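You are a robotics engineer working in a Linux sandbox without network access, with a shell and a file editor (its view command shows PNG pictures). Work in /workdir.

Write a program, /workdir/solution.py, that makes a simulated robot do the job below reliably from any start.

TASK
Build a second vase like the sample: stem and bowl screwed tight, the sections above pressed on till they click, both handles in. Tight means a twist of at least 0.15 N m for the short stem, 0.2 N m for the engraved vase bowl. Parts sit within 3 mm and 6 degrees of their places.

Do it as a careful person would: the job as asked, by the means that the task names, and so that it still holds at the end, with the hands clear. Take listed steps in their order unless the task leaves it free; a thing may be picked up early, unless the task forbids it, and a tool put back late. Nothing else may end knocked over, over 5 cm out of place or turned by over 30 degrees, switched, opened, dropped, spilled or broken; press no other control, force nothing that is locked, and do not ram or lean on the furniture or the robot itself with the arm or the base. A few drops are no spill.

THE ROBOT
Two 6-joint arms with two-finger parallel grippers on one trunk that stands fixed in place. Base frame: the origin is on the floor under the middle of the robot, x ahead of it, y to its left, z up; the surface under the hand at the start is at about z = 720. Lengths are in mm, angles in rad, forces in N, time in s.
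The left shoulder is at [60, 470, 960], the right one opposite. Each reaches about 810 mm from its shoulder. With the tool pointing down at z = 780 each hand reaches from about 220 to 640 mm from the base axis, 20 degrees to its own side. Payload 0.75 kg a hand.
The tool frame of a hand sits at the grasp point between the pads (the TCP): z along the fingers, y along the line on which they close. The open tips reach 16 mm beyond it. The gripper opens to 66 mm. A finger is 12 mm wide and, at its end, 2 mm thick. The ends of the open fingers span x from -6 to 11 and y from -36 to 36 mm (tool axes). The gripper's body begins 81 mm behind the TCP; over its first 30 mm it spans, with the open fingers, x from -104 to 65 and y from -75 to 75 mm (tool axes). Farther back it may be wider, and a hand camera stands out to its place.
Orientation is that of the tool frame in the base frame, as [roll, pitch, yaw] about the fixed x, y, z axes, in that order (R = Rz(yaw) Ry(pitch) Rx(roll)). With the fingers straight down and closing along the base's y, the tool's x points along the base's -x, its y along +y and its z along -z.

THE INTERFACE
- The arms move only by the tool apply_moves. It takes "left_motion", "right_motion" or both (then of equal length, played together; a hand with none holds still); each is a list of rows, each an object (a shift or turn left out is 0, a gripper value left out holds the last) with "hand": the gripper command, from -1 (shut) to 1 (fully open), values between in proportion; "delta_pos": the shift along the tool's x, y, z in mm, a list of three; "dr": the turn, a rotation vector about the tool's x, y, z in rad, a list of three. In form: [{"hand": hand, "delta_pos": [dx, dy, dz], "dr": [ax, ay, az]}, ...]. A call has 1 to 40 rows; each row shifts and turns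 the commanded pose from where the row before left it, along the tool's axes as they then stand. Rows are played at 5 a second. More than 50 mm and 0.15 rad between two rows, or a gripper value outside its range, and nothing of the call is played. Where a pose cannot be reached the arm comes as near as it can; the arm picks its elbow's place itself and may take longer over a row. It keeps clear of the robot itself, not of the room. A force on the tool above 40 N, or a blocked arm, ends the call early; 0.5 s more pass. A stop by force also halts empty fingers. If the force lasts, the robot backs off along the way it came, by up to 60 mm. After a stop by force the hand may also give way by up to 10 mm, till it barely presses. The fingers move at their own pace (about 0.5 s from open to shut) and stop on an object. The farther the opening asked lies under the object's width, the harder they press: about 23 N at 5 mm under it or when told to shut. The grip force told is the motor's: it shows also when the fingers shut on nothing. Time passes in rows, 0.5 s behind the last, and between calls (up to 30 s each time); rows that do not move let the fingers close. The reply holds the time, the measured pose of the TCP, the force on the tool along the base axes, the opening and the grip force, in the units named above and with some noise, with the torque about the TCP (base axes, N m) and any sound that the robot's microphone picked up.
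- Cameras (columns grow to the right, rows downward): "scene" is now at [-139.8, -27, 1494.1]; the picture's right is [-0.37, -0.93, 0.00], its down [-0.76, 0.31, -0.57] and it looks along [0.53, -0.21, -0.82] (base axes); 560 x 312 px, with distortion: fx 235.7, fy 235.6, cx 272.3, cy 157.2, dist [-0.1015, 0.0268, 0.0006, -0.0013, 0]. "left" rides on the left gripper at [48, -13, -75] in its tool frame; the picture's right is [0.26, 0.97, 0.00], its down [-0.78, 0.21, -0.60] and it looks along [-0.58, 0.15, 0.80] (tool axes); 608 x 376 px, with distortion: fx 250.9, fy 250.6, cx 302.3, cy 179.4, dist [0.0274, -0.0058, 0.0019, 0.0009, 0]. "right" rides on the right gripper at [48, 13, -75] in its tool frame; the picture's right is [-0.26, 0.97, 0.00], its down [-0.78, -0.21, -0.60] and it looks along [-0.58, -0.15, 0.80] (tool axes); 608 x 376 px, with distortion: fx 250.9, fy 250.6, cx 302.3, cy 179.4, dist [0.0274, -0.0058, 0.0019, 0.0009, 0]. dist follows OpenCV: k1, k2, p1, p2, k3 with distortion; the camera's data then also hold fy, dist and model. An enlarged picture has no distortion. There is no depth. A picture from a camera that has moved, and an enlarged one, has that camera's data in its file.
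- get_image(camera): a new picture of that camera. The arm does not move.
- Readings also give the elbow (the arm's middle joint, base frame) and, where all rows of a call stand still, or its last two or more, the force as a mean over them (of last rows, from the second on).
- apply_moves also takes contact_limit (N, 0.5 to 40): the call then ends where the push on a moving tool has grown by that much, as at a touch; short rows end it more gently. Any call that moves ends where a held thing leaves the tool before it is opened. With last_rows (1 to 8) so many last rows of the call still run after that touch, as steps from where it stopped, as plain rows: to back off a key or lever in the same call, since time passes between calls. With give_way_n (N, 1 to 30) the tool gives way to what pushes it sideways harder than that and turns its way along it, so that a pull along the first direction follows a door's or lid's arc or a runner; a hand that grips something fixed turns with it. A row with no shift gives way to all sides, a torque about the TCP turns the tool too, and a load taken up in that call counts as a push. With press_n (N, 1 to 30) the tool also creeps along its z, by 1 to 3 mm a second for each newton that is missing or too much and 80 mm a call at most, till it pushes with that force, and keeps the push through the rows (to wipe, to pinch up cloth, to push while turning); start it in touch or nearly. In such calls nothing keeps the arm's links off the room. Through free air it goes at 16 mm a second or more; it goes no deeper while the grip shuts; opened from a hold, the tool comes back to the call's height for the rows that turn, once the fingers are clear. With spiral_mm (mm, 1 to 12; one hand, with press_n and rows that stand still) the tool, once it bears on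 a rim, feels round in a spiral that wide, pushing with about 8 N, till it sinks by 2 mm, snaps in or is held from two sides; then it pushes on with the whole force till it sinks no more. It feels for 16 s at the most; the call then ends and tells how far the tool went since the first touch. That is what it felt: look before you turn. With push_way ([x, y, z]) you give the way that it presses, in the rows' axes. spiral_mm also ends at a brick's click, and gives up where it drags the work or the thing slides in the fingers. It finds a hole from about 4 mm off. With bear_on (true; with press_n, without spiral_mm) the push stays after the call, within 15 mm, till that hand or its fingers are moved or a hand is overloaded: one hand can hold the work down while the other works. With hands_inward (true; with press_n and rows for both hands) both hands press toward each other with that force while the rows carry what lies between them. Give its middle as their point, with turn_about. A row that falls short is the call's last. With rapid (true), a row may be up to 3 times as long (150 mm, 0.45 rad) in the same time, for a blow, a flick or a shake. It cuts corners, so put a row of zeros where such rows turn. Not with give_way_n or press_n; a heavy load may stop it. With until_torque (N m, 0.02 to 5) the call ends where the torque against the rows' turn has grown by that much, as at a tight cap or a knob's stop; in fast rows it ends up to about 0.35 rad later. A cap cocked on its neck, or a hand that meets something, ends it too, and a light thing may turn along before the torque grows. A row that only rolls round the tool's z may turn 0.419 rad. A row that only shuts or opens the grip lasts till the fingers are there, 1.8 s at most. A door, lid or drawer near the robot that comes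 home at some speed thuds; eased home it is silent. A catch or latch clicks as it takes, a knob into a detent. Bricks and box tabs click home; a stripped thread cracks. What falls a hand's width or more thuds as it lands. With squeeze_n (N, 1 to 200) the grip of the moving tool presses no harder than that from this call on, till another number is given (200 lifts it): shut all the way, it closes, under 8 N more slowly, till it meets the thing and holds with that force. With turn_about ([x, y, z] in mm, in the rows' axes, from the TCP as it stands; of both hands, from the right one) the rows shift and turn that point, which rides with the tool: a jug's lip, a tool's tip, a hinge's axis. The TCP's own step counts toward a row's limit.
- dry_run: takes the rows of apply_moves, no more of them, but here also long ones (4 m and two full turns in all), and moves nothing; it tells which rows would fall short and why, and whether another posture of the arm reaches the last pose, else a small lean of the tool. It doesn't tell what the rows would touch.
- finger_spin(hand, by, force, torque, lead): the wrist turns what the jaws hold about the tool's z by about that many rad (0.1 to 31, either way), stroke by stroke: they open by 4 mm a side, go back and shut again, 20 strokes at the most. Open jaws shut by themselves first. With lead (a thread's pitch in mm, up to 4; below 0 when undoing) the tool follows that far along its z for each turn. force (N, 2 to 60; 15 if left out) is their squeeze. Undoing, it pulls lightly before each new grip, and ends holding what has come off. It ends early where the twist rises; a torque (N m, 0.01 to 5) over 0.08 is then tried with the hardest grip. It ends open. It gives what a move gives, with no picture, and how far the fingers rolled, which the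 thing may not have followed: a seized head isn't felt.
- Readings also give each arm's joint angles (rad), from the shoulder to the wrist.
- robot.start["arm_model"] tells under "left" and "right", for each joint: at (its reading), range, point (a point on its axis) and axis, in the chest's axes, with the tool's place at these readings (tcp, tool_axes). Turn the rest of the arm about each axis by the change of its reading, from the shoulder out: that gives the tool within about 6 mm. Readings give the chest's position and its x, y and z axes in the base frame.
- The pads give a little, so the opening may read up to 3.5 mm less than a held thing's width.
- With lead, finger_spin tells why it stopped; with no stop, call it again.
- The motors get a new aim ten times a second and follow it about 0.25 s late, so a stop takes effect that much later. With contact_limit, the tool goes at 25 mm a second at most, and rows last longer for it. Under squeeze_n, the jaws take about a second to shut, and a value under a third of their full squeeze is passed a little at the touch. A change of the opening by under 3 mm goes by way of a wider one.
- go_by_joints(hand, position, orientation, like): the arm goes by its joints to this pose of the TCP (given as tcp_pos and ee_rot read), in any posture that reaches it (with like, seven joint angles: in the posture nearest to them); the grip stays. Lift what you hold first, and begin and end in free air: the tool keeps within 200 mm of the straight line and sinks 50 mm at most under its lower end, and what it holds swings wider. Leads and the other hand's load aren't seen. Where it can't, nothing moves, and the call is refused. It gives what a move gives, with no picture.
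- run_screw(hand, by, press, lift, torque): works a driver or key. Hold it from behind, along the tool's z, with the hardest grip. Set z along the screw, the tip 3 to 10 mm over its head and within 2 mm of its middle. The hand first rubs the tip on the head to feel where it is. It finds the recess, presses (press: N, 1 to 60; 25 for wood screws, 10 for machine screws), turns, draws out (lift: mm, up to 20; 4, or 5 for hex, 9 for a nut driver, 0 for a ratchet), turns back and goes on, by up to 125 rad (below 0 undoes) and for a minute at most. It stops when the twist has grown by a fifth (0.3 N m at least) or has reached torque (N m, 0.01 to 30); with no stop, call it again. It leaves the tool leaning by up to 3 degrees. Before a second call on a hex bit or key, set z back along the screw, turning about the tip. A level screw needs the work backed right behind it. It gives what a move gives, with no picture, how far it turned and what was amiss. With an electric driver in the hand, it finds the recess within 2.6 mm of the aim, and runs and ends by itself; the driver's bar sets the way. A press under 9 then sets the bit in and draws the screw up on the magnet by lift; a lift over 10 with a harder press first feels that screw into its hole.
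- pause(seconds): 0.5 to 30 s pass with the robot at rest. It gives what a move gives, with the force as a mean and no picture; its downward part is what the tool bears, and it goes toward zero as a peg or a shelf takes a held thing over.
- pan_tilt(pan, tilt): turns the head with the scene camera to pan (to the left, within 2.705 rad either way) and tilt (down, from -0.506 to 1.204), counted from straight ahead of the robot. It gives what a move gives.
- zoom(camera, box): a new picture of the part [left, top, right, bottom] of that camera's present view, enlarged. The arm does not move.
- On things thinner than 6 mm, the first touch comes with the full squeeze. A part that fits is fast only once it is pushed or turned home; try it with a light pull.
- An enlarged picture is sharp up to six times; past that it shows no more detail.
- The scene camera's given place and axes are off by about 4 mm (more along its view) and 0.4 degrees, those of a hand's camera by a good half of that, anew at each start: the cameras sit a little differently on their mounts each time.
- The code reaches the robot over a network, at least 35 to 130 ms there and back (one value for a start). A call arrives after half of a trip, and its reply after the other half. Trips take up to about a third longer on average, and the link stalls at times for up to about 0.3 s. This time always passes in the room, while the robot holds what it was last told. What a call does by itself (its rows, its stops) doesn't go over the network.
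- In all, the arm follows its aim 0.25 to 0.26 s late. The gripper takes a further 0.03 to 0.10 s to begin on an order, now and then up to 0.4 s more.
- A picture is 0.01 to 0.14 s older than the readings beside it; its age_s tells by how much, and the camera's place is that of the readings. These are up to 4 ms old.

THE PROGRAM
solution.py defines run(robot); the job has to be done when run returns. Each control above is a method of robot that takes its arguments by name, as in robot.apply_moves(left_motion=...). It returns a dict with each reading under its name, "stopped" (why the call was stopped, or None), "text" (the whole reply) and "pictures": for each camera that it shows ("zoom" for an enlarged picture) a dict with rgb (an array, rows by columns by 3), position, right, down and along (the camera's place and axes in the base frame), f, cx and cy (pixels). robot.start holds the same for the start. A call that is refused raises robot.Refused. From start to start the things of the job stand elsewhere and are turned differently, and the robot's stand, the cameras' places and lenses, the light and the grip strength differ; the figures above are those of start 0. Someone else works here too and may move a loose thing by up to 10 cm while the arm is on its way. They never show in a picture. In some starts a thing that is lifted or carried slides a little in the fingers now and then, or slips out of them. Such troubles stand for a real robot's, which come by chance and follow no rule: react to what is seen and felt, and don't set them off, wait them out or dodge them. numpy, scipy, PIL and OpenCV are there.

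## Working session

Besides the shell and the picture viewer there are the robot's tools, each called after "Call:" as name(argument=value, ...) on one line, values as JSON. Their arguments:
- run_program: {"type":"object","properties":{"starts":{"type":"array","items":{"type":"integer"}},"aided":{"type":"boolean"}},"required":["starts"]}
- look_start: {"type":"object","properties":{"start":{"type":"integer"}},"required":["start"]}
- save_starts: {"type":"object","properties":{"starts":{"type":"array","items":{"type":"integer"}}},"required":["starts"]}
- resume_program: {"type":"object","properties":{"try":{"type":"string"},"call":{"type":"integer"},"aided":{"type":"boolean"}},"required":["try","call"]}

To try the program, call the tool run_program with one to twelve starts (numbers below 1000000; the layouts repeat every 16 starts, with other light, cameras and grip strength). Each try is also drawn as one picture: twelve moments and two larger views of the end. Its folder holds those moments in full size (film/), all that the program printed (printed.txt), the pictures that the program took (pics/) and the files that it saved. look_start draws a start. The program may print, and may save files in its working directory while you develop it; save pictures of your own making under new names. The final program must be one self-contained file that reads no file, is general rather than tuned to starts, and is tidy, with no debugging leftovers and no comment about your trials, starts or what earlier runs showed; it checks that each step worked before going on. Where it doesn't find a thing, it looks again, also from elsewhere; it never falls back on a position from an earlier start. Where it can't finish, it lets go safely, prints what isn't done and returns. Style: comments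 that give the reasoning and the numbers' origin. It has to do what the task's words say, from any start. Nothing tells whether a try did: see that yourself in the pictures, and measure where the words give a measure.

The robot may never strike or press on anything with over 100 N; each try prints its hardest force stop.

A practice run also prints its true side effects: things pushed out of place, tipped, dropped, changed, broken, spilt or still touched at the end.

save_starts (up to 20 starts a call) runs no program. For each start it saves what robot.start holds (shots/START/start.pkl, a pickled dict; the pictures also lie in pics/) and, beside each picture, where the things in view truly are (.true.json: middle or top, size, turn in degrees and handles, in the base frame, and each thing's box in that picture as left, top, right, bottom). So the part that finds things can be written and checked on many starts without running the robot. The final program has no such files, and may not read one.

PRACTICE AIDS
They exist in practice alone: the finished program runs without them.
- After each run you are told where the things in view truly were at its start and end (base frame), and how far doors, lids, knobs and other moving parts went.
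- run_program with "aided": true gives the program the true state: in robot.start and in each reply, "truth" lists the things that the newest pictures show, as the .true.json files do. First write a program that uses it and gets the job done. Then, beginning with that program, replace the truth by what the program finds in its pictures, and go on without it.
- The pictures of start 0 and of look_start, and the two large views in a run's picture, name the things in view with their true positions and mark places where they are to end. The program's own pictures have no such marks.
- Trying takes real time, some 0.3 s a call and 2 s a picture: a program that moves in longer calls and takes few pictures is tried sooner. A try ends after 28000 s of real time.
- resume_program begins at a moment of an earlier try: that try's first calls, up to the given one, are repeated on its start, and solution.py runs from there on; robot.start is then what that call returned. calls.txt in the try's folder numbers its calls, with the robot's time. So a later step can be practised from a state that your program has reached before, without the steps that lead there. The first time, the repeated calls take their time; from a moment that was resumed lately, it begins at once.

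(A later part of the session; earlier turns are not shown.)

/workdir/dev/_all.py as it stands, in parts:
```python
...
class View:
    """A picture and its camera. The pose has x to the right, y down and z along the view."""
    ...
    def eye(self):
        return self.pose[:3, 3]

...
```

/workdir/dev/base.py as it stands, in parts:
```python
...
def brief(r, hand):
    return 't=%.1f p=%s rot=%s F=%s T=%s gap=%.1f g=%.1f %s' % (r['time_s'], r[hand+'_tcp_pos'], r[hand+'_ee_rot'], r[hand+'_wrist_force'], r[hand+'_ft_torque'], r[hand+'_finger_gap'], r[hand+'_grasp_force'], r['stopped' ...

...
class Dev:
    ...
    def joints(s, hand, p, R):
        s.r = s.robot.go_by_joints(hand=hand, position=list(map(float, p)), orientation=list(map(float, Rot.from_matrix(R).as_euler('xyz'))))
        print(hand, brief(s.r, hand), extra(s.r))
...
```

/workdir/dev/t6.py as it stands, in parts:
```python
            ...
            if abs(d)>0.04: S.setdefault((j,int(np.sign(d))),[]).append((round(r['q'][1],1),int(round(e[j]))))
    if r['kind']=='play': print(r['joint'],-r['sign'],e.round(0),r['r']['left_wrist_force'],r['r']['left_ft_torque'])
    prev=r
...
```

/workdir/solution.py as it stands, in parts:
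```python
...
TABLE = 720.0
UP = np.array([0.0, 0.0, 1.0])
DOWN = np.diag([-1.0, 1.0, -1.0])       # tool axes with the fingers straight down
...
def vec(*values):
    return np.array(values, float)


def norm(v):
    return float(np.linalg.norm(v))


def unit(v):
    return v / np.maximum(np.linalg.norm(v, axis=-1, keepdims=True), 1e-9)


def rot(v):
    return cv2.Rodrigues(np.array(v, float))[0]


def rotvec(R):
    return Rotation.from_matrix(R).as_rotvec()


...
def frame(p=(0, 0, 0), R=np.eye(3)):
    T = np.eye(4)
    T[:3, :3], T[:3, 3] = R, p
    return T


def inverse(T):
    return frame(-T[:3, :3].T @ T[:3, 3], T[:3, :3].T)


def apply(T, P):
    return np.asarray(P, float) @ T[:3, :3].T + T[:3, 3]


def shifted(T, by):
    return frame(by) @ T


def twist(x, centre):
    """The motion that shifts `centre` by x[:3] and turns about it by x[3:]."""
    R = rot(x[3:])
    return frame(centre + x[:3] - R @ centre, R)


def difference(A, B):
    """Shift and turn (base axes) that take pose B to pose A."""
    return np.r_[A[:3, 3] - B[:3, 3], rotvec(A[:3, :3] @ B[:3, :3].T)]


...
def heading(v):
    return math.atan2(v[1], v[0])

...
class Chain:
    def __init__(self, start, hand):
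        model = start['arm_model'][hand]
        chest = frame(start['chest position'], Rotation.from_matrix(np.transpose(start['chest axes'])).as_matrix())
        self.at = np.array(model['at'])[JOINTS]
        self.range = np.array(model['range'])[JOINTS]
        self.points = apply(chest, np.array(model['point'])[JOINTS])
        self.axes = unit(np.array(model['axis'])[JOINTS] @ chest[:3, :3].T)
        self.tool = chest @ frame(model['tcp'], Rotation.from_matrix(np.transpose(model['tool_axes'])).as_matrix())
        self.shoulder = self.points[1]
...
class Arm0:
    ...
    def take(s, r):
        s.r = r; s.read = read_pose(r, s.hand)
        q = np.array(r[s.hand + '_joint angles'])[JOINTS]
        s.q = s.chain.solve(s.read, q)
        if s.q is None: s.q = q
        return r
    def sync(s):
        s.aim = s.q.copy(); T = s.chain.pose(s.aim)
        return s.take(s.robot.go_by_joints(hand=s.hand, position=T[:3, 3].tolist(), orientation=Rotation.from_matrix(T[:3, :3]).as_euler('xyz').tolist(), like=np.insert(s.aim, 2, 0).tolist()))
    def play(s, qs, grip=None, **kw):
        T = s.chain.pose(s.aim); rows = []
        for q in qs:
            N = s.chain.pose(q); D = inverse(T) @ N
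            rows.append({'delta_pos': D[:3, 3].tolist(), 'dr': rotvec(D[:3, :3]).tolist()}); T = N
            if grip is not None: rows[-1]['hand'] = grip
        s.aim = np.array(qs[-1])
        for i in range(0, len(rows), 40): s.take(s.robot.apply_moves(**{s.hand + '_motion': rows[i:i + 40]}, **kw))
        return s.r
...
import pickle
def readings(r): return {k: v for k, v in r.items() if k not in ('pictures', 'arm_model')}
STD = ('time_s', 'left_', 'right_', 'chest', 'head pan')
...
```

```bash
cd /workdir; cat > src/e_arm.py <<'EOF'


# ---------------------------------------------------------------- arms

JOINTS = [0, 1, 3, 4, 5, 6]     # the third of the seven readings is no joint
OPEN = 66.0
# Where a joint comes to rest relative to its command (rad) after moving up / down:
# friction and sag, as measured with steps in free air. Refined with every move.
LAG = 0.001 * np.array([[-4.0, 5.0, -3.0, -3.0, -2.0, -5.0], [5.0, 27.0, 16.0, 2.0, 5.0, 6.0]])
# Balls (centre in the tool frame, radius) that cover the hand: rail, housing, camera, wrist.
HAND_BALLS = np.array([(0, y, -106, 33) for y in (-52, -18, 18, 52)] + [
    (-78, 0, -108, 35), (-42, 0, -122, 25), (51, 0, -79, 25), (0, 0, -152, 35), (0, 0, -200, 42)], float)
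# The same for one finger, with y counted outward from its pad.
FINGER_BALLS = np.array([(0, 1, 10, 6.5), (0, 3, -2, 8), (0, 6, -16, 11), (0, 11, -34, 15), (0, 17, -60, 22)], float)


class Chain:
    """The kinematics of one arm, from the robot's own model."""

    def __init__(self, start, hand):
        model = start['arm_model'][hand]
        chest = frame(start['chest position'], Rotation.from_matrix(np.transpose(start['chest axes'])).as_matrix())
        self.at, self.range = np.array(model['at'])[JOINTS], np.array(model['range'])[JOINTS]
        self.points = apply(chest, np.array(model['point'])[JOINTS])
        self.axes = unit(np.array(model['axis'])[JOINTS] @ chest[:3, :3].T)
        self.tool = chest @ frame(model['tcp'], Rotation.from_matrix(np.transpose(model['tool_axes'])).as_matrix())
        self.shoulder = self.points[1]
        self.upper, self.fore = norm(self.points[2] - self.points[1]), norm(self.points[4] - self.points[2])
        self.wrist = norm(self.tool[:3, 3] - self.points[4])

    def links(self, q):
        """The tool's pose and each joint's point and axis, for one posture or a stack of them."""
        q = np.asarray(q)
        turns = Rotation.from_rotvec(((q - self.at)[..., None] * self.axes).reshape(-1, 3)).as_matrix().reshape(*q.shape, 3, 3)
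        R, t = np.broadcast_to(np.eye(3), q.shape[:-1] + (3, 3)), np.zeros(q.shape[:-1] + (3,))
        points, axes = np.empty(q.shape + (3,)), np.empty(q.shape + (3,))
        for i in range(6):
            points[..., i, :], axes[..., i, :] = R @ self.points[i] + t, R @ self.axes[i]
            R = R @ turns[..., i, :, :]
            t = points[..., i, :] - R @ self.points[i]
        T = np.zeros(q.shape[:-1] + (4, 4))
        T[..., :3, :3], T[..., :3, 3], T[..., 3, 3] = R, t, 1
        return T @ self.tool, points, axes

    def pose(self, q):
        return self.links(q)[0]

    def jacobian(self, q, point=None):
        T, points, axes = self.links(q)
        return T, np.vstack([np.cross(axes, (T[:3, 3] if point is None else point) - points).T, axes.T])

    def solve(self, T, q):
        q = np.array(q, float)
        for _ in range(30):
            now, J = self.jacobian(q)
            error = difference(T, now)
            if norm(error[:3]) < 0.01 and norm(error[3:]) < 5e-5:
                return q
            step = np.linalg.lstsq(J, error, rcond=None)[0]
            q += step * min(1.0, 0.5 / np.abs(step).max())
        return None

    def guess(self, T):
        """An elbow-up posture near the pose T, or None beyond the arm's length."""
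        wrist = T[:3, 3] - self.wrist * T[:3, 2] - self.shoulder
        if norm(wrist) > self.upper + self.fore - 2:
            return None
        half = math.acos(norm(wrist) / (self.upper + self.fore))
        slope = math.atan2(math.hypot(wrist[0], wrist[1]), wrist[2])
        crank = 0.197       # the elbow sits 60 mm ahead of the 300 mm upper arm
        pitch = math.atan2(T[:2, 2] @ unit(wrist[:2]), T[2, 2]) % (2 * math.pi)
        q = vec(heading(wrist) * self.axes[0][2], slope - half - crank, 2 * half + crank, 0, pitch - slope - half, 0)
        across = self.pose(q)[:3, :3].T @ T[:3, 0]
        q[5] = heading(across) * np.sign(self.axes[5] @ self.tool[:3, 2])
        return q


class Arm:
    """One arm: its calibration, and moves that allow for its soft, sticky joints."""

    def __init__(self, cell, hand):
        self.cell, self.hand = cell, hand
        start = cell.robot.start
        self.chain = Chain(start, hand)
        self.offsets, self.base = np.zeros(6), np.zeros(3)      # true = read + offsets, then shifted by base
        self.fix = np.eye(4)            # what the latest picture adds to that, near the present posture
        self.sightings = []
        self.lag = LAG.copy()
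        self.held = None                # the Body in the fingers, its pose in the tool frame
        self.take(start)
        self.aim = self.q.copy()
        self.mount = inverse(self.read) @ View(start['pictures'][hand]).told

    def take(self, reply):
        def value(name):
            return reply[f'{self.hand}_{name}']
        self.read = frame(value('tcp_pos'), Rotation.from_euler('xyz', value('ee_rot')).as_matrix())
        coarse = np.array(value('joint angles'))[JOINTS]
        fine = self.chain.solve(self.read, coarse)      # the pose is read more finely than the joints
        self.q = coarse if fine is None or np.abs(fine - coarse).max() > 0.05 else fine
        self.gap, self.force, self.torque = value('finger_gap'), np.array(value('wrist_force')), np.array(value('ft_torque'))

    # -- where the tool truly is

    def tool_at(self, q):
        return self.fix @ frame(self.base) @ self.chain.pose(np.asarray(q) + self.offsets)

    @property
    def tool(self):
        return self.tool_at(self.q)

    def posture(self, T, near=None):
        """The joint readings that put the tool truly at T; None if out of reach or near a singular posture."""
        T = frame(-self.base) @ inverse(self.fix) @ T
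        q = self.chain.guess(T) if near is None else near + self.offsets
        q = None if q is None else self.chain.solve(T, q)
        if q is None:
            return None
        q = q - self.offsets
        within = (q > self.chain.range[:, 0] + 0.06).all() and (q < self.chain.range[:, 1] - 0.06).all()
        return q if within and q[2] > 0.36 and q[4] > 0.25 and abs(q[3]) < 1.5 else None

    def learn(self, camera, cov):
        """Adds a sighting of the hand camera's true pose and refits the joint offsets to all sightings."""
        self.sightings.append((self.q.copy(), camera, cov + np.diag([0.8] * 3 + [0.002] * 3) ** 2))
        prior = np.diag(vec(0.02, 0.02, 0.03, 0.06, 0.06, 0.08, 5, 5, 3) ** -2.0)
        x = np.r_[self.offsets, self.base]
        for _ in range(4):
            normal, right = prior.copy(), -prior @ x
            for q, seen, spread in self.sightings:
                expected = self.chain.pose(q + x[:6]) @ self.mount
                J = np.c_[self.chain.jacobian(q + x[:6], expected[:3, 3])[1], np.eye(6)[:, :3]]
                error = difference(seen, shifted(expected, x[6:]))
                weight = np.linalg.inv(spread)
                weight /= max(1.0, error @ weight @ error / 20) if len(self.sightings) > 2 else 1.0
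                normal += J.T @ weight @ J
                right += J.T @ weight @ error
            x = x + np.linalg.solve(normal, right)
        self.offsets, self.base, self.fix = x[:6], x[6:], np.eye(4)

    # -- keeping clear

    def balls(self, q, gap=None):
        """Centres (..., n, 3) and radii of balls that cover the hand, what it holds and the forearm."""
        gap = self.gap if gap is None else gap
        balls = [(FINGER_BALLS + [0, gap / 2, 0, 0]) * [1, side, 1, 1] for side in (1, -1)] + [HAND_BALLS]
        if self.held is not None:
            balls.append(np.c_[apply(self.held.pose, self.held.shape.balls[:, :3]), self.held.shape.balls[:, 3]])
        balls = np.vstack(balls)
        T, points, _ = self.chain.links(np.asarray(q) + self.offsets)
        centres = balls[:, :3] @ np.swapaxes(T[..., :3, :3], -1, -2) + T[..., None, :3, 3]
        share = vec(0.2, 0.36, 0.55, 0.78, 1.0)[:, None]
        forearm = points[..., 4:5, :] * (1 - share) + points[..., 2:3, :] * share
        return np.concatenate([centres, forearm], -2) + self.base, np.r_[balls[:, 3], 52, 50, 35, 35, 50]

    def clearance(self, q, posts, gap=None, table=True):
        """The least distance to the posts (x, y, radius, top), the table and the other arm."""
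        centres, radii = self.balls(q, gap)
        posts = np.reshape(posts, (-1, 4))
        side = np.linalg.norm(centres[..., None, :2] - posts[:, :2], axis=-1) - posts[:, 2]
        above = centres[..., None, 2] - posts[:, 3]
        room = np.hypot(np.maximum(side, 0), np.maximum(above, 0)) + np.minimum(np.maximum(side, above), 0)
        room = room.min(-1, initial=1e3)
        if table:
            room = np.minimum(room, centres[..., 2] - TABLE)
        others, sizes = self.other.balls(self.other.q)
        apart = (np.linalg.norm(centres[..., None, :] - others, axis=-1) - sizes).min(-1) - 15
        return (np.minimum(room, apart) - radii).min(-1)

    @property
    def other(self):
        return self.cell.arms['left' if self.hand == 'right' else 'right']

    def between(self, a, b, step=12.0):
        """Postures from a (left out) to b, straight in the joints and about `step` mm apart."""
        sweep = np.abs(b - a) @ vec(550, 550, 450, 200, 200, 110)
        count = int(0.7 * sweep / step) + 1
        return a + (b - a) * (np.arange(1, count + 1) / count)[:, None]

    def route(self, goal, posts):
        """Postures that lead to the goal, well clear of everything; None if there is no way."""
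        ends = self.clearance(np.array([self.q, goal]), posts)

        def free(a, b, margin):
            path = self.between(a, b, 20.0)
            # Near its two ends a route may be as close to things as those ends are.
            away = [np.abs(path - end) @ vec(550, 550, 450, 200, 200, 110) for end in (self.q, goal)]
            need = np.minimum(margin, np.minimum(ends[0] - 2 + 0.12 * away[0], ends[1] - 2 + 0.12 * away[1]))
            return (self.clearance(path, posts) > need).all()

        random = np.random.default_rng(0)
        for margin in (35.0, 22.0):
            if free(self.q, goal, margin):
                return [goal]
            vias = []
            for _ in range(260):
                # Vias lie round the direct way, mostly raised or drawn in toward the shoulder.
                via = self.q + (goal - self.q) * np.clip(random.uniform(-0.3, 1.3) + random.normal(0, 0.3, 6), 0, 1)
                via += random.uniform(0, 1) * (vec(0, -0.5, 0.3, 0, 0.1, 0) + random.normal(0, 1, 6) * vec(0.2, 0.3, 0.4, 0, 0.3, 0.3))
                if (via > self.chain.range[:, 0] + 0.1).all() and (via < self.chain.range[:, 1] - 0.1).all() \
                        and via[4] > 0.3 and 0.4 < via[2] < 2.6 and self.tool_at(via)[2, 2] < -0.6:
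                    vias.append(via)
            vias.sort(key=lambda v: norm(v - self.q) + norm(v - goal))
            first, last = [], []
            for via in vias:
                if self.clearance(via, posts) < margin:
                    continue
                leaves, arrives = free(self.q, via, margin), free(via, goal, margin)
                if leaves and arrives:
                    return [via, goal]
                if leaves or arrives:
                    (first if leaves else last).append(via)
            for a, b in sorted(((a, b) for a in first[:14] for b in last[:14]), key=lambda pair: norm(pair[0] - pair[1])):
                if free(a, b, margin):
                    return [a, b, goal]
        return None

    # -- moving

    def send(self, aims, opening=None, **options):
        """Plays commanded postures as rows, split where a row would be too long."""
        T, rows = self.chain.pose(self.aim), []
        for aim in aims:
            D = inverse(T) @ self.chain.pose(aim)
            count = int(max(norm(D[:3, 3]) / 42, norm(rotvec(D[:3, :3])) / 0.135)) + 1
            for N in self.chain.pose(self.aim + (aim - self.aim) * (np.arange(1, count + 1) / count)[:, None]):
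                D, T = inverse(T) @ N, N
                rows.append({'delta_pos': D[:3, 3].tolist(), 'dr': rotvec(D[:3, :3]).tolist()})
            self.aim = np.array(aim)
        if opening is not None:
            rows[0]['hand'] = float(np.clip(2 * opening / OPEN - 1, -1, 1))
        for i in range(0, len(rows), 40):
            reply = self.cell.call('apply_moves', **{self.hand + '_motion': rows[i:i + 40]}, **options)
            if reply['stopped']:
                break
        return reply

    def follow(self, path, rest=1, **options):
        """Takes the joints along a path of readings; each command leads its joint by the lag."""
        path, before = np.array(path), self.q.copy()
        slack, aims = self.q - self.aim, []
        for step, q in zip(np.diff(np.vstack([before, path]), axis=0), path):
            slack = np.where(step > 1e-4, self.lag[0], np.where(step < -1e-4, self.lag[1], slack))
            aims.append(q - slack)
        reply = self.send(aims + aims[-1:] * rest, **options)
        if not reply['stopped']:
            self.note_lag(np.where(np.abs(self.q - before) > 0.002, np.sign(step) * (np.abs(step) > 1e-4), 0), len(path) > 6)
        return reply

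    def note_lag(self, way, far):
        error = self.q - self.aim
        for joint in np.flatnonzero(way):
            side = int(way[joint] < 0)
            change = error[joint] - self.lag[side, joint]
            # Sag changes with the posture and shifts both lags; a short move shows only the one.
            self.lag[side, joint] += change
            self.lag[1 - side, joint] += change * (1.0 if far else 0.3)
        self.lag[1] = np.maximum(self.lag[1], self.lag[0])

    def resync(self):
        """Sets the command anew where the arm stands, after a call that moved it by itself."""
        self.aim = self.q - LAG.mean(0)
        T = self.chain.pose(self.aim)
        self.cell.call('go_by_joints', hand=self.hand, position=T[:3, 3].tolist(),
                       orientation=Rotation.from_matrix(T[:3, :3]).as_euler('xyz').tolist(),
                       like=np.insert(self.aim, 2, 0).tolist())
        self.lag = LAG.copy()

    def travel(self, goal, posts, **options):
        """Goes round the posts to a posture."""
        route = self.route(goal, posts)
        if route is None:
            return None
        path = [self.q]
        for via in route:
            leg = self.between(path[-1], via, 22.0 if self.held is not None else 34.0)
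            ease = np.linspace(0, 1, len(leg) + 3)[1:]
            path += list(path[-1] + (via - path[-1]) * (0.5 * ease + 0.5 * np.sin(ease * math.pi / 2) ** 2)[:, None])
        return self.follow(path[1:], **options)

    def line(self, T, step):
        """Postures along the straight way to the pose T; None if one is out of reach."""
        start = self.tool
        way = difference(T, start)
        count = int(max(norm(way[:3]), 150 * norm(way[3:])) / step) + 1
        path = [self.q]
        for k in range(1, count + 1):
            path.append(self.posture(twist(way * k / count, start[:3, 3]) @ start, path[-1]))
            if path[-1] is None:
                return None
        return path[1:]

    def glide(self, T, step=10.0, **options):
        path = self.line(T, step)
        return None if path is None else self.follow(path, **options)

    def settle(self, T, point=(0, 0, 0), within=(0.3, 0.3, 0.8), tries=5):
        """Brings a point of the tool (tool frame) to its place at the pose T, by the readings."""
        for _ in range(tries):
            now = self.tool
            at = apply(now, point)
            error = np.r_[apply(T, point) - at, rotvec(T[:3, :3] @ now[:3, :3].T)]
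            if (np.abs(error[:3]) < within).all() and norm(error[3:]) < 0.012:
                return True
            J = self.chain.jacobian(self.q + self.offsets, at - self.base)[1]
            weight = 1 / np.r_[within, 0.012, 0.012, 0.012]
            # Shoulder and elbow move in jerks of a few mrad, so the last bit is left to the other joints.
            step = np.linalg.solve(J, error)
            coarse = np.abs(step) < vec(0.0015, 0.003, 0.004, 0, 0, 0)
            step[coarse] = 0
            step[~coarse] = np.linalg.lstsq(J[:, ~coarse] * weight[:, None], error * weight, rcond=None)[0]
            step[np.abs(step) < 0.0005] = 0
            if self.follow([self.q + step / 2, self.q + step])['stopped']:
                break
        return False

    def grip(self, opening, **options):
        return self.send([self.aim] * 4, opening, **options)
EOF
cat > dev/cell0.py <<'EOF'

import pickle
def readings(r): return {k: v for k, v in r.items() if k not in ('pictures', 'arm_model')}
STD = ('time_s', 'left_', 'right_', 'chest', 'head pan')
def extra(r): return ' | '.join(l for l in r['text'].split('\n') if not l.startswith(STD) and 'joints allow' not in l)
np.set_printoptions(precision=2, suppress=True, linewidth=200)
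class Cell0:
    def __init__(s, robot):
        s.robot = robot; s.arms = {}; s.log = []
        for h in ('left', 'right'): s.arms[h] = Arm(s, h)
        for a in s.arms.values(): a.resync()
    def call(s, name, **kw):
        r = getattr(s.robot, name)(**kw)
        if 'left_tcp_pos' in r:
            for a in s.arms.values(): a.take(r)
            if extra(r): print('   #', name, extra(r))
            s.r = r
        if r.get('truth'): s.truth = r['truth']
        return r
def leaning(arm, P, lean, turn=0.):
    return frame(P, rot(UP * heading(np.array(P) - arm.chain.shoulder)) @ rot([0, -lean, 0]) @ DOWN @ rot([0, 0, turn]))
EOF
cat > dev/build.sh <<'EOF'
#!/bin/bash
# build.sh [extra files]: concatenates the sources and the given files into solution.py
cd /workdir; cat src/[a-z]_*.py "$@" > solution.py; python3 -m py_compile solution.py && wc -l solution.py
EOF
chmod +x dev/build.sh
cat > dev/x1.py <<'EOF'

def run(robot):
    c = Cell0(robot); a = c.arms['left']; b = c.arms['right']
    posts = [(455, -315, 60, 1010)]
    b.travel(b.posture(leaning(b, [280, -500, 1080], 0.1)), posts)
    rng = np.random.default_rng(0)
    for P, lean in (([400, 250, 850], 0.0), ([330, 0, 960], 0.4), ([340, 10, 800], 0.0)):
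        T = leaning(a, P, lean)
        a.travel(a.posture(T), posts); print('travel', difference(T, a.tool)[:3])
        for k in range(5):
            T = shifted(T, rng.normal(0, 1.5, 3)); errs = []
            for i in range(6):
                if a.settle(T, tries=1): break
                errs.append(difference(T, a.tool)[:3].round(1))
            print(' settle', *errs)
        for k in range(4):
            T = shifted(T, [0, 0, -4]); a.glide(T, 2); print(' down', difference(T, a.tool)[:3], np.degrees(difference(T, a.tool)[3:]))
        T = shifted(T, [0, 0, 30]); a.glide(T, 6); print(' up', difference(T, a.tool)[:3], np.degrees(difference(T, a.tool)[3:]))
        T = shifted(T, [0, 0, -30]); a.glide(T, 6); print(' down', difference(T, a.tool)[:3], np.degrees(difference(T, a.tool)[3:]))
        print((a.lag * 1000).round())
    T = leaning(a, [350, 300, 800], 0.0)
    a.travel(a.posture(T), posts, opening=0)
    a.glide(shifted(T, [0, 0, -50]), 5)
    for k in range(14):
        T = shifted(a.chain.pose(a.aim), [0, 0, -4])
        r = a.send([a.chain.solve(T, a.aim)] * 3)
        print(' press', a.read[:3, 3], a.force, a.torque, ((a.q - a.aim) * 1000).round())
        c.log.append((a.q.copy(), a.aim.copy(), a.force, a.torque))
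        if r['stopped'] or a.force[2] > 28: break
    a.send([a.chain.solve(shifted(a.read, [0, 0, 80]), a.q)])
    pickle.dump(c.log, open('log.pkl', 'wb'))
EOF
dev/build.sh dev/cell0.py dev/x1.py
```

```text
849 solution.py
```

Call:
run_program(starts=[6], aided=true)

```text
start 6: the program ran to its end; ended at 158 s after 115 calls; force stops 0; side effects: none; picture: runs/009_start6/film.png
truly, at the start (base frame, mm): vase foot middle [422.0, -29.0, 741.0], turned -85.0 degrees; black foot bead middle [399.0, -195.0, 725.0], turned -94.0 degrees; scroll handle middle [322.0, -221.0, 773.0], turned -76.0 degrees; scroll handle middle [267.0, -235.0, 773.0], turned -76.0 degrees; short stem middle [283.0, 6.0, 740.0], turned -4.0 degrees; engraved vase bowl middle [420.0, -127.0, 748.0], turned 86.0 degrees; copper band middle [312.0, -127.0, 731.0], turned 6.0 degrees; lugged shoulder middle [381.0, 164.0, 745.0], turned 25.0 degrees; copper collar middle [319.0, -50.0, 730.0], turned 99.0 degrees; black neck middle [389.0, 39.0, 741.0], turned -113.0 degrees; round knop middle [224.0, -67.0, 734.0], turned -141.0 degrees; fluted mouth middle [276.0, 149.0, 743.0], turned 166.0 degrees; sample vase middle [455.0, -315.0, 864.0], turned -90.0 degrees; handle block middle [293.0, -221.0, 732.0], turned 14.0 degrees; sample sign middle [375.0, -335.0, 733.0], turned -90.0 degrees; spanner middle [570.0, 100.0, 725.0], turned -85.0 degrees
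truly, at the end (base frame, mm): vase foot middle [422.0, -29.0, 741.0], turned -85.0 degrees; black foot bead middle [399.0, -195.0, 725.0], turned -94.0 degrees; scroll handle middle [322.0, -221.0, 773.0], turned -76.0 degrees; scroll handle middle [267.0, -235.0, 773.0], turned -76.0 degrees; short stem middle [283.0, 6.0, 740.0], turned -4.0 degrees; engraved vase bowl middle [420.0, -127.0, 748.0], turned 86.0 degrees; copper band middle [312.0, -127.0, 731.0], turned 6.0 degrees; lugged shoulder middle [381.0, 164.0, 745.0], turned 25.0 degrees; copper collar middle [319.0, -50.0, 730.0], turned 99.0 degrees; black neck middle [389.0, 39.0, 741.0], turned -113.0 degrees; round knop middle [224.0, -67.0, 734.0], turned -141.0 degrees; fluted mouth middle [276.0, 149.0, 743.0], turned 166.0 degrees; empty sachet middle [512.0, 552.0, 721.0], its own corners [[512.0, 591.0, 722.0], [504.0, 510.0, 721.0], [549.0, 560.0, 720.0], [549.0, 560.0, 720.0]], 100% lying open; spanner middle [570.0, 100.0, 725.0], turned -85.0 degrees; sample vase middle [455.0, -315.0, 864.0], turned -90.0 degrees; dot punch middle [714.0, 180.0, 789.0], turned -90.0 degrees
[-0.1 -0.1 -0.3]
 down [0.52 0.66 0.24] [0.24 0.32 0.06]
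 down [0.82 0.46 0.64] [-0.13 -0.26  0.06]
 down [-0.98  1.06 -0.76] [-0.02  0.01  0.12]
 down [-1.78  1.66 -0.46] [0.24 0.32 0.06]
 up [ 0.92 -0.74  1.14] [-0.03  0.02  0.06]
 down [-0.58  0.36  0.14] [0.22 0.27 0.01]
[[-4.  8.  1.  0. -6. -6.]
 [ 6. 28. 19.  0. -4.  3.]]
travel [-0.2 -1.7  1.3]
 settle [-0.8  0.1  0.3] [0.9 1.1 0.3] [1.3 0.8 2.1] [ 0.4 -0.2  2.7] [-0.3 -0.3 -0.2] [-0.5  0.1 -0.6]
 settle [1.  0.  1.7] [1.2 1.1 1.5] [2.  0.2 1.9] [0.7 0.6 1.3] [-1.6  0.6  0.4] [-0.1  0.1  0.6]
 settle [ 0.4 -0.5  0.1] [-0.4  0.5 -0.4] [-0.6  0.6 -0.5] [-0.3 -0.9  0.5] [0.2 0.6 0.6] [ 0.2 -0.4  2. ]
 settle [ 0.8 -0.2  0.5] [ 0.   0.8 -0.1] [-0.2  0.4 -0.1] [-0.3  0.4 -0.1] [-0.1 -1.6  0.5] [ 0.1 -0.1 -0.2]
 settle [-1.2  1.1 -0.5] [-0.4 -0.4 -0. ] [-1.1  1.5 -1. ] [ 0.   0.2 -0.2]
 down [-0.46  1.7  -2.63] [ 0.19  0.01 -0.14]
 down [-0.76  1.6  -1.43] [ 0.68  0.42 -0.07]
 down [ 0.14  0.7  -3.73] [0.44 0.04 0.02]
 down [-0.46  0.2  -3.62] [0.11 0.16 0.13]
 up [-0.86 -1.6   3.08] [-0.32  0.34  0.03]
 down [-1.16  0.3  -0.82] [0.25 0.36 0.08]
[[ -6.   7.   7.   1. -10.  -3.]
 [  3.  31.  27.   5.  -5.  -3.]]
travel [-0.2  0.7 -1.2]
 settle [-0.  -1.9  3.7] [ 0.2 -1.4  3.6] [-0.7 -0.   1.5] [-0.3 -0.1  0.5] [-0.1 -0.2  0.4]
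 settle [-1.7  0.8 -1.9] [-0.6  1.4 -2.1] [ 1.6 -2.4  2.8] [-0.9  0.2 -1.5] [-0.4  0.2 -2.5] [0.3 0.3 0.4]
 settle [-1.  -0.1  0.1] [-0.8 -0.4 -0.3] [-0.7 -0.2 -0.7] [ 0.3  0.5 -1.1] [0.3 0.3 0.4] [-0.1  0.5  0.5]
 settle [ 1.4 -0.2  0.4] [0.1 0.8 0. ] [-0.9  1.8 -2. ] [ 0.2  0.4 -1.1] [ 0.1 -0.9  0.8] [-0.3  0.   1.8]
 settle [1.4 0.5 2.2] [-1.6 -0.8  1.8] [-0.1 -2.   1.5] [-1.  -0.2  1.3] [-0.6  0.1  1.1] [-0.4  0.2  0. ]
 down [-0.72  1.1  -0.66] [ 0.23  0.18 -0.16]
 down [ 0.38 -0.5   0.64] [-0.18 -0.15  0.01]
 down [ 0.08 -0.8   0.54] [-0.33 -0.24  0.01]
 down [-1.82  2.9  -2.56] [0.67 0.45 0.01]
 up [0.18 0.9  0.64] [ 0.02 -0.03  0.01]
 down [-1.43  3.1  -4.16] [0.8  0.45 0.01]
[[-6.  9.  5. -1. -4. -5.]
 [ 3. 37. 16.  1. -4. -1.]]
 press [347.4 302.4 743.4] [-0.5 -0.1  1.1] [ 0.    0.03 -0.02] [ 3.  8. -1. -2.  1. -3.]
 press [346.7 303.  738.8] [0.1 0.  0.8] [ 0.04  0.04 -0.01] [ 2. 10. -1. -2.  3. -3.]
 press [346.9 303.1 736.1] [-2.6  1.8  8.5] [-0.01  0.03 -0.05] [ 1.  5.  0.  0.  4. -4.]
 press [347.  303.1 735.9] [-5.3  1.9 19.5] [ 0.05  0.11 -0.06] [ 1. -6.  1.  0. 15. -4.]
 press [347.1 303.2 735.8] [-7.6  3.8 29.1] [ 0.1   0.19 -0.09] [  0. -19.   3.   0.  25.  -5.]
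```

```bash
cd /workdir; ls; ls src dev runs; wc -l src/* dev/*; cat dev/build.sh
```

```text
__pycache__
dev
pics
runs
shots
solution.py
src
start0
dev:
_all.py
an1.py
an2.py
arm0.py
base.py
build.sh
cell0.py
kin.py
lib.py
mont.py
rect.py
showlog.py
t1.py
t2.py
t3.py
t4.py
t5.py
t6.py
x1.py

runs:
002_start1
003_start0
004_start0
005_start0
006_start7
007_start1
008_start8
009_start6

src:
a_geom.py
b_shapes.py
c_parts.py
d_vision.py
e_arm.py
   76 src/a_geom.py
  136 src/b_shapes.py
   25 src/c_parts.py
  242 src/d_vision.py
  318 src/e_arm.py
  479 dev/_all.py
   15 dev/an1.py
   21 dev/an2.py
   81 dev/arm0.py
   81 dev/base.py
    3 dev/build.sh
   21 dev/cell0.py
   30 dev/kin.py
   36 dev/lib.py
   19 dev/mont.py
   32 dev/rect.py
    6 dev/showlog.py
   11 dev/t1.py
   29 dev/t2.py
   14 dev/t3.py
   35 dev/t4.py
   16 dev/t5.py
   12 dev/t6.py
   31 dev/x1.py
 1769 total
#!/bin/bash
# build.sh [extra files]: concatenates the sources and the given files into solution.py
cd /workdir; cat src/[a-z]_*.py "$@" > solution.py; python3 -m py_compile solution.py && wc -l solution.py
```

```bash
cd /workdir; cat src/a_geom.py src/b_shapes.py src/c_parts.py
```

```text
import math

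import cv2
import numpy as np
from scipy.interpolate import PchipInterpolator
from scipy.spatial import ConvexHull
from scipy.spatial.transform import Rotation

TABLE = 720.0
UP = np.array([0.0, 0.0, 1.0])
DOWN = np.diag([-1.0, 1.0, -1.0])       # tool axes with the fingers straight down


# ---------------------------------------------------------------- geometry

def vec(*values):
    return np.array(values, float)


def norm(v):
    return float(np.linalg.norm(v))


def unit(v):
    return v / np.maximum(np.linalg.norm(v, axis=-1, keepdims=True), 1e-9)


def rot(v):
    return cv2.Rodrigues(np.array(v, float))[0]


def rotvec(R):
    return Rotation.from_matrix(R).as_rotvec()


def wrap(angle, period=2 * math.pi):
    return (angle + period / 2) % period - period / 2


def frame(p=(0, 0, 0), R=np.eye(3)):
    T = np.eye(4)
    T[:3, :3], T[:3, 3] = R, p
    return T


def inverse(T):
    return frame(-T[:3, :3].T @ T[:3, 3], T[:3, :3].T)


def apply(T, P):
    return np.asarray(P, float) @ T[:3, :3].T + T[:3, 3]


def shifted(T, by):
    return frame(by) @ T


def twist(x, centre):
    """The motion that shifts `centre` by x[:3] and turns about it by x[3:]."""
    R = rot(x[3:])
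    return frame(centre + x[:3] - R @ centre, R)


def difference(A, B):
    """Shift and turn (base axes) that take pose B to pose A."""
    return np.r_[A[:3, 3] - B[:3, 3], rotvec(A[:3, :3] @ B[:3, :3].T)]


def swing(a, b):
    """The shortest turn from direction a to direction b, as a rotation vector."""
    axis = np.cross(unit(a), unit(b))
    return unit(axis) * math.atan2(norm(axis), unit(a) @ unit(b))


def heading(v):
    return math.atan2(v[1], v[0])


# ---------------------------------------------------------------- shapes
# A solid gives its contour as seen from a point (points, tangents, outward
# normals, and whether each lies on the outline or on an inner crease) and
# tells which points lie inside it.

def curve(*knots, step=1.5):
    """A smooth stretch of a profile through (radius, height) knots."""
    knots = np.array(knots, float)
    s = np.r_[0, np.cumsum(np.linalg.norm(np.diff(knots, axis=0), axis=1))]
    return [tuple(p) for p in PchipInterpolator(s, knots)(np.linspace(0, s[-1], int(s[-1] / step) + 2))]


def merged(pieces):
    return tuple(np.concatenate(column) for column in zip(*pieces))


class Lathe:
    """A turned solid. The profile (radius, height) runs out along the bottom, up and in again."""
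    CELL = 0.2

    def __init__(self, profile, faint=None):
        self.profile = np.array(profile, float)
        self.faint = faint      # above this height the profile is only a rough bound
        self.run = np.roll(self.profile, -1, axis=0) - self.profile
        self.normal = unit(self.run[:, ::-1] * [1, -1])
        self.sharp = np.sum(self.normal * np.roll(self.normal, 1, axis=0), axis=1) < 0.6
        low, high = self.profile[:, 1].min(), self.profile[:, 1].max()
        radius = self.profile[:, 0].max()
        self.centre, self.bound = vec(0, 0, (low + high) / 2), math.hypot(radius, (high - low) / 2)
        self.low = low
        self.mask = np.zeros((int((high - low) / self.CELL) + 1, int(radius / self.CELL) + 1), np.uint8)
        cv2.fillPoly(self.mask, [np.int32(((self.profile - [0, low]) / self.CELL - 0.5) * 16)], 1, shift=4)

    def inside(self, P):
        row = np.floor((P[..., 2] - self.low) / self.CELL).astype(int)
        col = (np.hypot(P[..., 0], P[..., 1]) / self.CELL).astype(int)
        ok = (row >= 0) & (row < self.mask.shape[0]) & (col < self.mask.shape[1])
        return ok & (self.mask[np.where(ok, row, 0), np.where(ok, col, 0)] > 0)

    def contour(self, eye, spacing):
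        (r, z), (nr, nz) = self.profile.T, self.normal.T
        far, towards = max(math.hypot(eye[0], eye[1]), 1e-6), heading(eye)
        offset = nz * (eye[2] - z) - nr * r
        # Each profile corner is a circle: it shows where just one of its two
        # faces is turned to the eye, or where both are and it is a sharp crease.
        counts = np.maximum((2 * math.pi * r / spacing).astype(int), 1)
        i = np.repeat(np.arange(len(r)), counts)
        phi = 2 * math.pi * ((np.arange(len(i)) - np.repeat(np.cumsum(counts) - counts, counts) + 0.5) / counts[i])
        front, front_before = (nr[j] * far * np.cos(phi) + offset[j] > 0 for j in (i, i - 1))
        keep = ((front != front_before) | (front & self.sharp[i])) & (r[i] > 1)
        i, phi, outline = i[keep], phi[keep] + towards, (front != front_before)[keep]
        out = np.c_[np.cos(phi), np.sin(phi), np.zeros(len(phi))]
        mean = unit(self.normal[i] + self.normal[i - 1])
        circles = (out * r[i, None] + UP * z[i, None], np.cross(UP, out), out * mean[:, :1] + UP * mean[:, 1:], outline)
        # Each profile segment is a cone with two straight outline edges.
        length = np.linalg.norm(self.run, axis=1)
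        s = np.arange(spacing / 2, length.sum(), spacing)
        i = np.searchsorted(np.cumsum(length), s)
        at = self.profile[i] + self.run[i] * (1 - (np.cumsum(length)[i] - s) / length[i])[:, None]
        keep = (np.abs(offset[i]) < np.abs(nr[i]) * far) & (at[:, 0] > 1)
        i, at = np.tile(i[keep], 2), np.tile(at[keep], (2, 1))
        phi = towards + np.arccos(-offset[i] / (nr[i] * far)) * np.repeat([1, -1], len(i) // 2)
        out = np.c_[np.cos(phi), np.sin(phi), np.zeros(len(phi))]
        lines = (out * at[:, :1] + UP * at[:, 1:], unit(out * self.run[i, :1] + UP * self.run[i, 1:]),
                 out * nr[i, None] + UP * nz[i, None], np.ones(len(i), bool))
        points = merged([circles, lines])
        return points if self.faint is None else tuple(a[points[0][:, 2] < self.faint] for a in points)


class Hull:
    """The convex solid round some corners."""

    def __init__(self, corners, drawn=True):
        self.corners = np.array(corners, float)
        hull = ConvexHull(self.corners)
        self.planes = np.unique(hull.equations.round(5), axis=0)
        self.edges = [(*self.corners[np.delete(hull.simplices[a], k)], hull.equations[a, :3], hull.equations[b, :3])
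                      for a in range(len(hull.simplices)) for k, b in enumerate(hull.neighbors[a])
                      if drawn and a < b and hull.equations[a, :3] @ hull.equations[b, :3] < 0.99]
        self.centre = (self.corners.min(0) + self.corners.max(0)) / 2
        self.bound = np.linalg.norm(self.corners - self.centre, axis=1).max()

    def inside(self, P):
        return (P @ self.planes[:, :3].T + self.planes[:, 3] < 0).all(-1)

    def contour(self, eye, spacing):
        pieces = [(np.zeros((0, 3)),) * 3 + (np.zeros(0, bool),)]
        for a, b, n, m in self.edges:
            facing = int(n @ (eye - a) > 0) + int(m @ (eye - a) > 0)
            if facing:
                count = max(int(norm(b - a) / spacing), 1)
                ones = np.ones((count, 1))
                pieces.append((a + (b - a) * ((np.arange(count) + 0.5) / count)[:, None], ones * unit(b - a),
                               ones * unit(n + m), np.full(count, facing == 1)))
        return merged(pieces)


def box(x, y, z, drawn=True):
    return Hull([(a, b, c) for a in x for b in y for c in z], drawn)


class Tube:
    """A round bar bent along a path in the x-z plane."""

    def __init__(self, path, radius):
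        path = np.array(path, float)
        self.path, self.radius = np.insert(path, 1, 0, axis=1), radius
        self.along = unit(np.gradient(self.path, axis=0))
        self.step = norm(path[1] - path[0])
        self.centre = (self.path.min(0) + self.path.max(0)) / 2
        self.bound = np.linalg.norm(self.path - self.centre, axis=1).max() + radius

    def inside(self, P):
        result = np.abs(P[..., 1]) < self.radius
        result[result] = np.linalg.norm(P[result][:, None] - self.path[2:-2], axis=-1).min(1, initial=99) < self.radius
        return result

    def contour(self, eye, spacing):
        every = max(int(round(spacing / self.step)), 1)
        path, along = self.path[1:-1:every], self.along[1:-1:every]
        side = np.cross(along, unit(eye - path))
        keep = np.linalg.norm(side, axis=1) > 0.4
        path, along, side = path[keep], along[keep], unit(side[keep])
        return merged([(path + sign * self.radius * side, along, sign * side, np.ones(len(path), bool))
                       for sign in (1, -1)])


class Shape:
    """Solids of one colour. Its frame has z up from the middle of its bottom face."""

    def __init__(self, colour, solids, radius=0.0, height=0.0, seat=0.0):
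        self.colour, self.solids = colour, solids
        self.radius, self.height = radius, height
        self.seat = seat        # height of the face on which the next section comes to rest


def section(colour, outside, socket, spigot, seat_only=False, extras=()):
    """A press-on section: a socket below, a 6 mm spigot (outer and inner radius) above."""
    seat = outside[-1][1]
    profile = [(socket, 0), *outside, (spigot[0], seat), (spigot[0], seat + 6), (spigot[1], seat + 6),
               (spigot[1], 6.5), (socket, 6.5)]
    return Shape(colour, [Lathe(profile), *extras], max(r for r, _ in outside), seat + 6, seat)


LUG = vec(31.5, 0, 29.0)
SHAPES = {
    'foot': Shape('brass', [Lathe([(0, 0), (33, 0), (33, 2), (13, 16), (12.5, 18), (4, 18), (4, 43), (0, 43)])], 33, 43, 18),
    'bead': Shape('black', [Lathe([(4.3, 0), *curve((14, 0), (17.5, 2), (18.5, 5), (17.5, 8), (14, 10), step=1), (4.3, 10)])], 18.5, 10, 10),
    'stem': Shape('brass', [Lathe([(0, 0), (12, 0), *curve((12, 2), (9, 6), (12, 10), (14, 16), (12, 22), (9.5, 25), (12, 28)), (12, 30), (4, 30), (4, 40), (0, 40)])], 14, 40, 30),
    'bowl': Shape('brass', [Lathe([(0, 0), *curve((12, 0), (12.5, 8), (19, 20), (25.5, 31), (28.5, 42), (29, 50)), (26.5, 50), (26.5, 56), (24.5, 56), (24.5, 40), (12, 16), (0, 16)])], 29, 56, 50),
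    'band': section('copper', [(29.3, 0), (30, 1.5), (30, 14.5), (29.3, 16)], 26.8, (26.5, 24.5)),
    'shoulder': section('brass', curve((29, 0), (29, 8), (27.5, 17), (23, 29), (16, 39), (13.3, 44)), 26.8, (9.5, 7.5),
                        extras=[box((s * 25, s * 38), (-6.5, 6.5), (14, 29)) for s in (1, -1)]),
    'collar': section('copper', curve((13, 0), (15.7, 3.5), (16, 7.5), (15.7, 11.5), (13, 15)), 9.8, (9.5, 7.5)),
    'neck': section('black', curve((13, 0), (12.3, 15), (10.9, 26), (10.8, 37)), 9.8, (7.5, 5.5)),
    'knop': section('brass', curve((11.3, 0), (13.7, 3), (15.3, 7.7), (15.6, 11.5), (14.8, 17), (12.5, 21), (10.5, 23)), 7.8, (6.5, 4.7)),
    'mouth': Shape('brass', [Lathe([(6.8, 0), *curve((10.3, 0), (10.3, 9), (10.8, 14), (12.7, 23.3), (14.1, 28), (16.8, 33), (20, 37.7), (26, 45)), (24, 45), (12, 28), (6.8, 12)])], 28, 45, 45),
}
ORDER = list(SHAPES)
```

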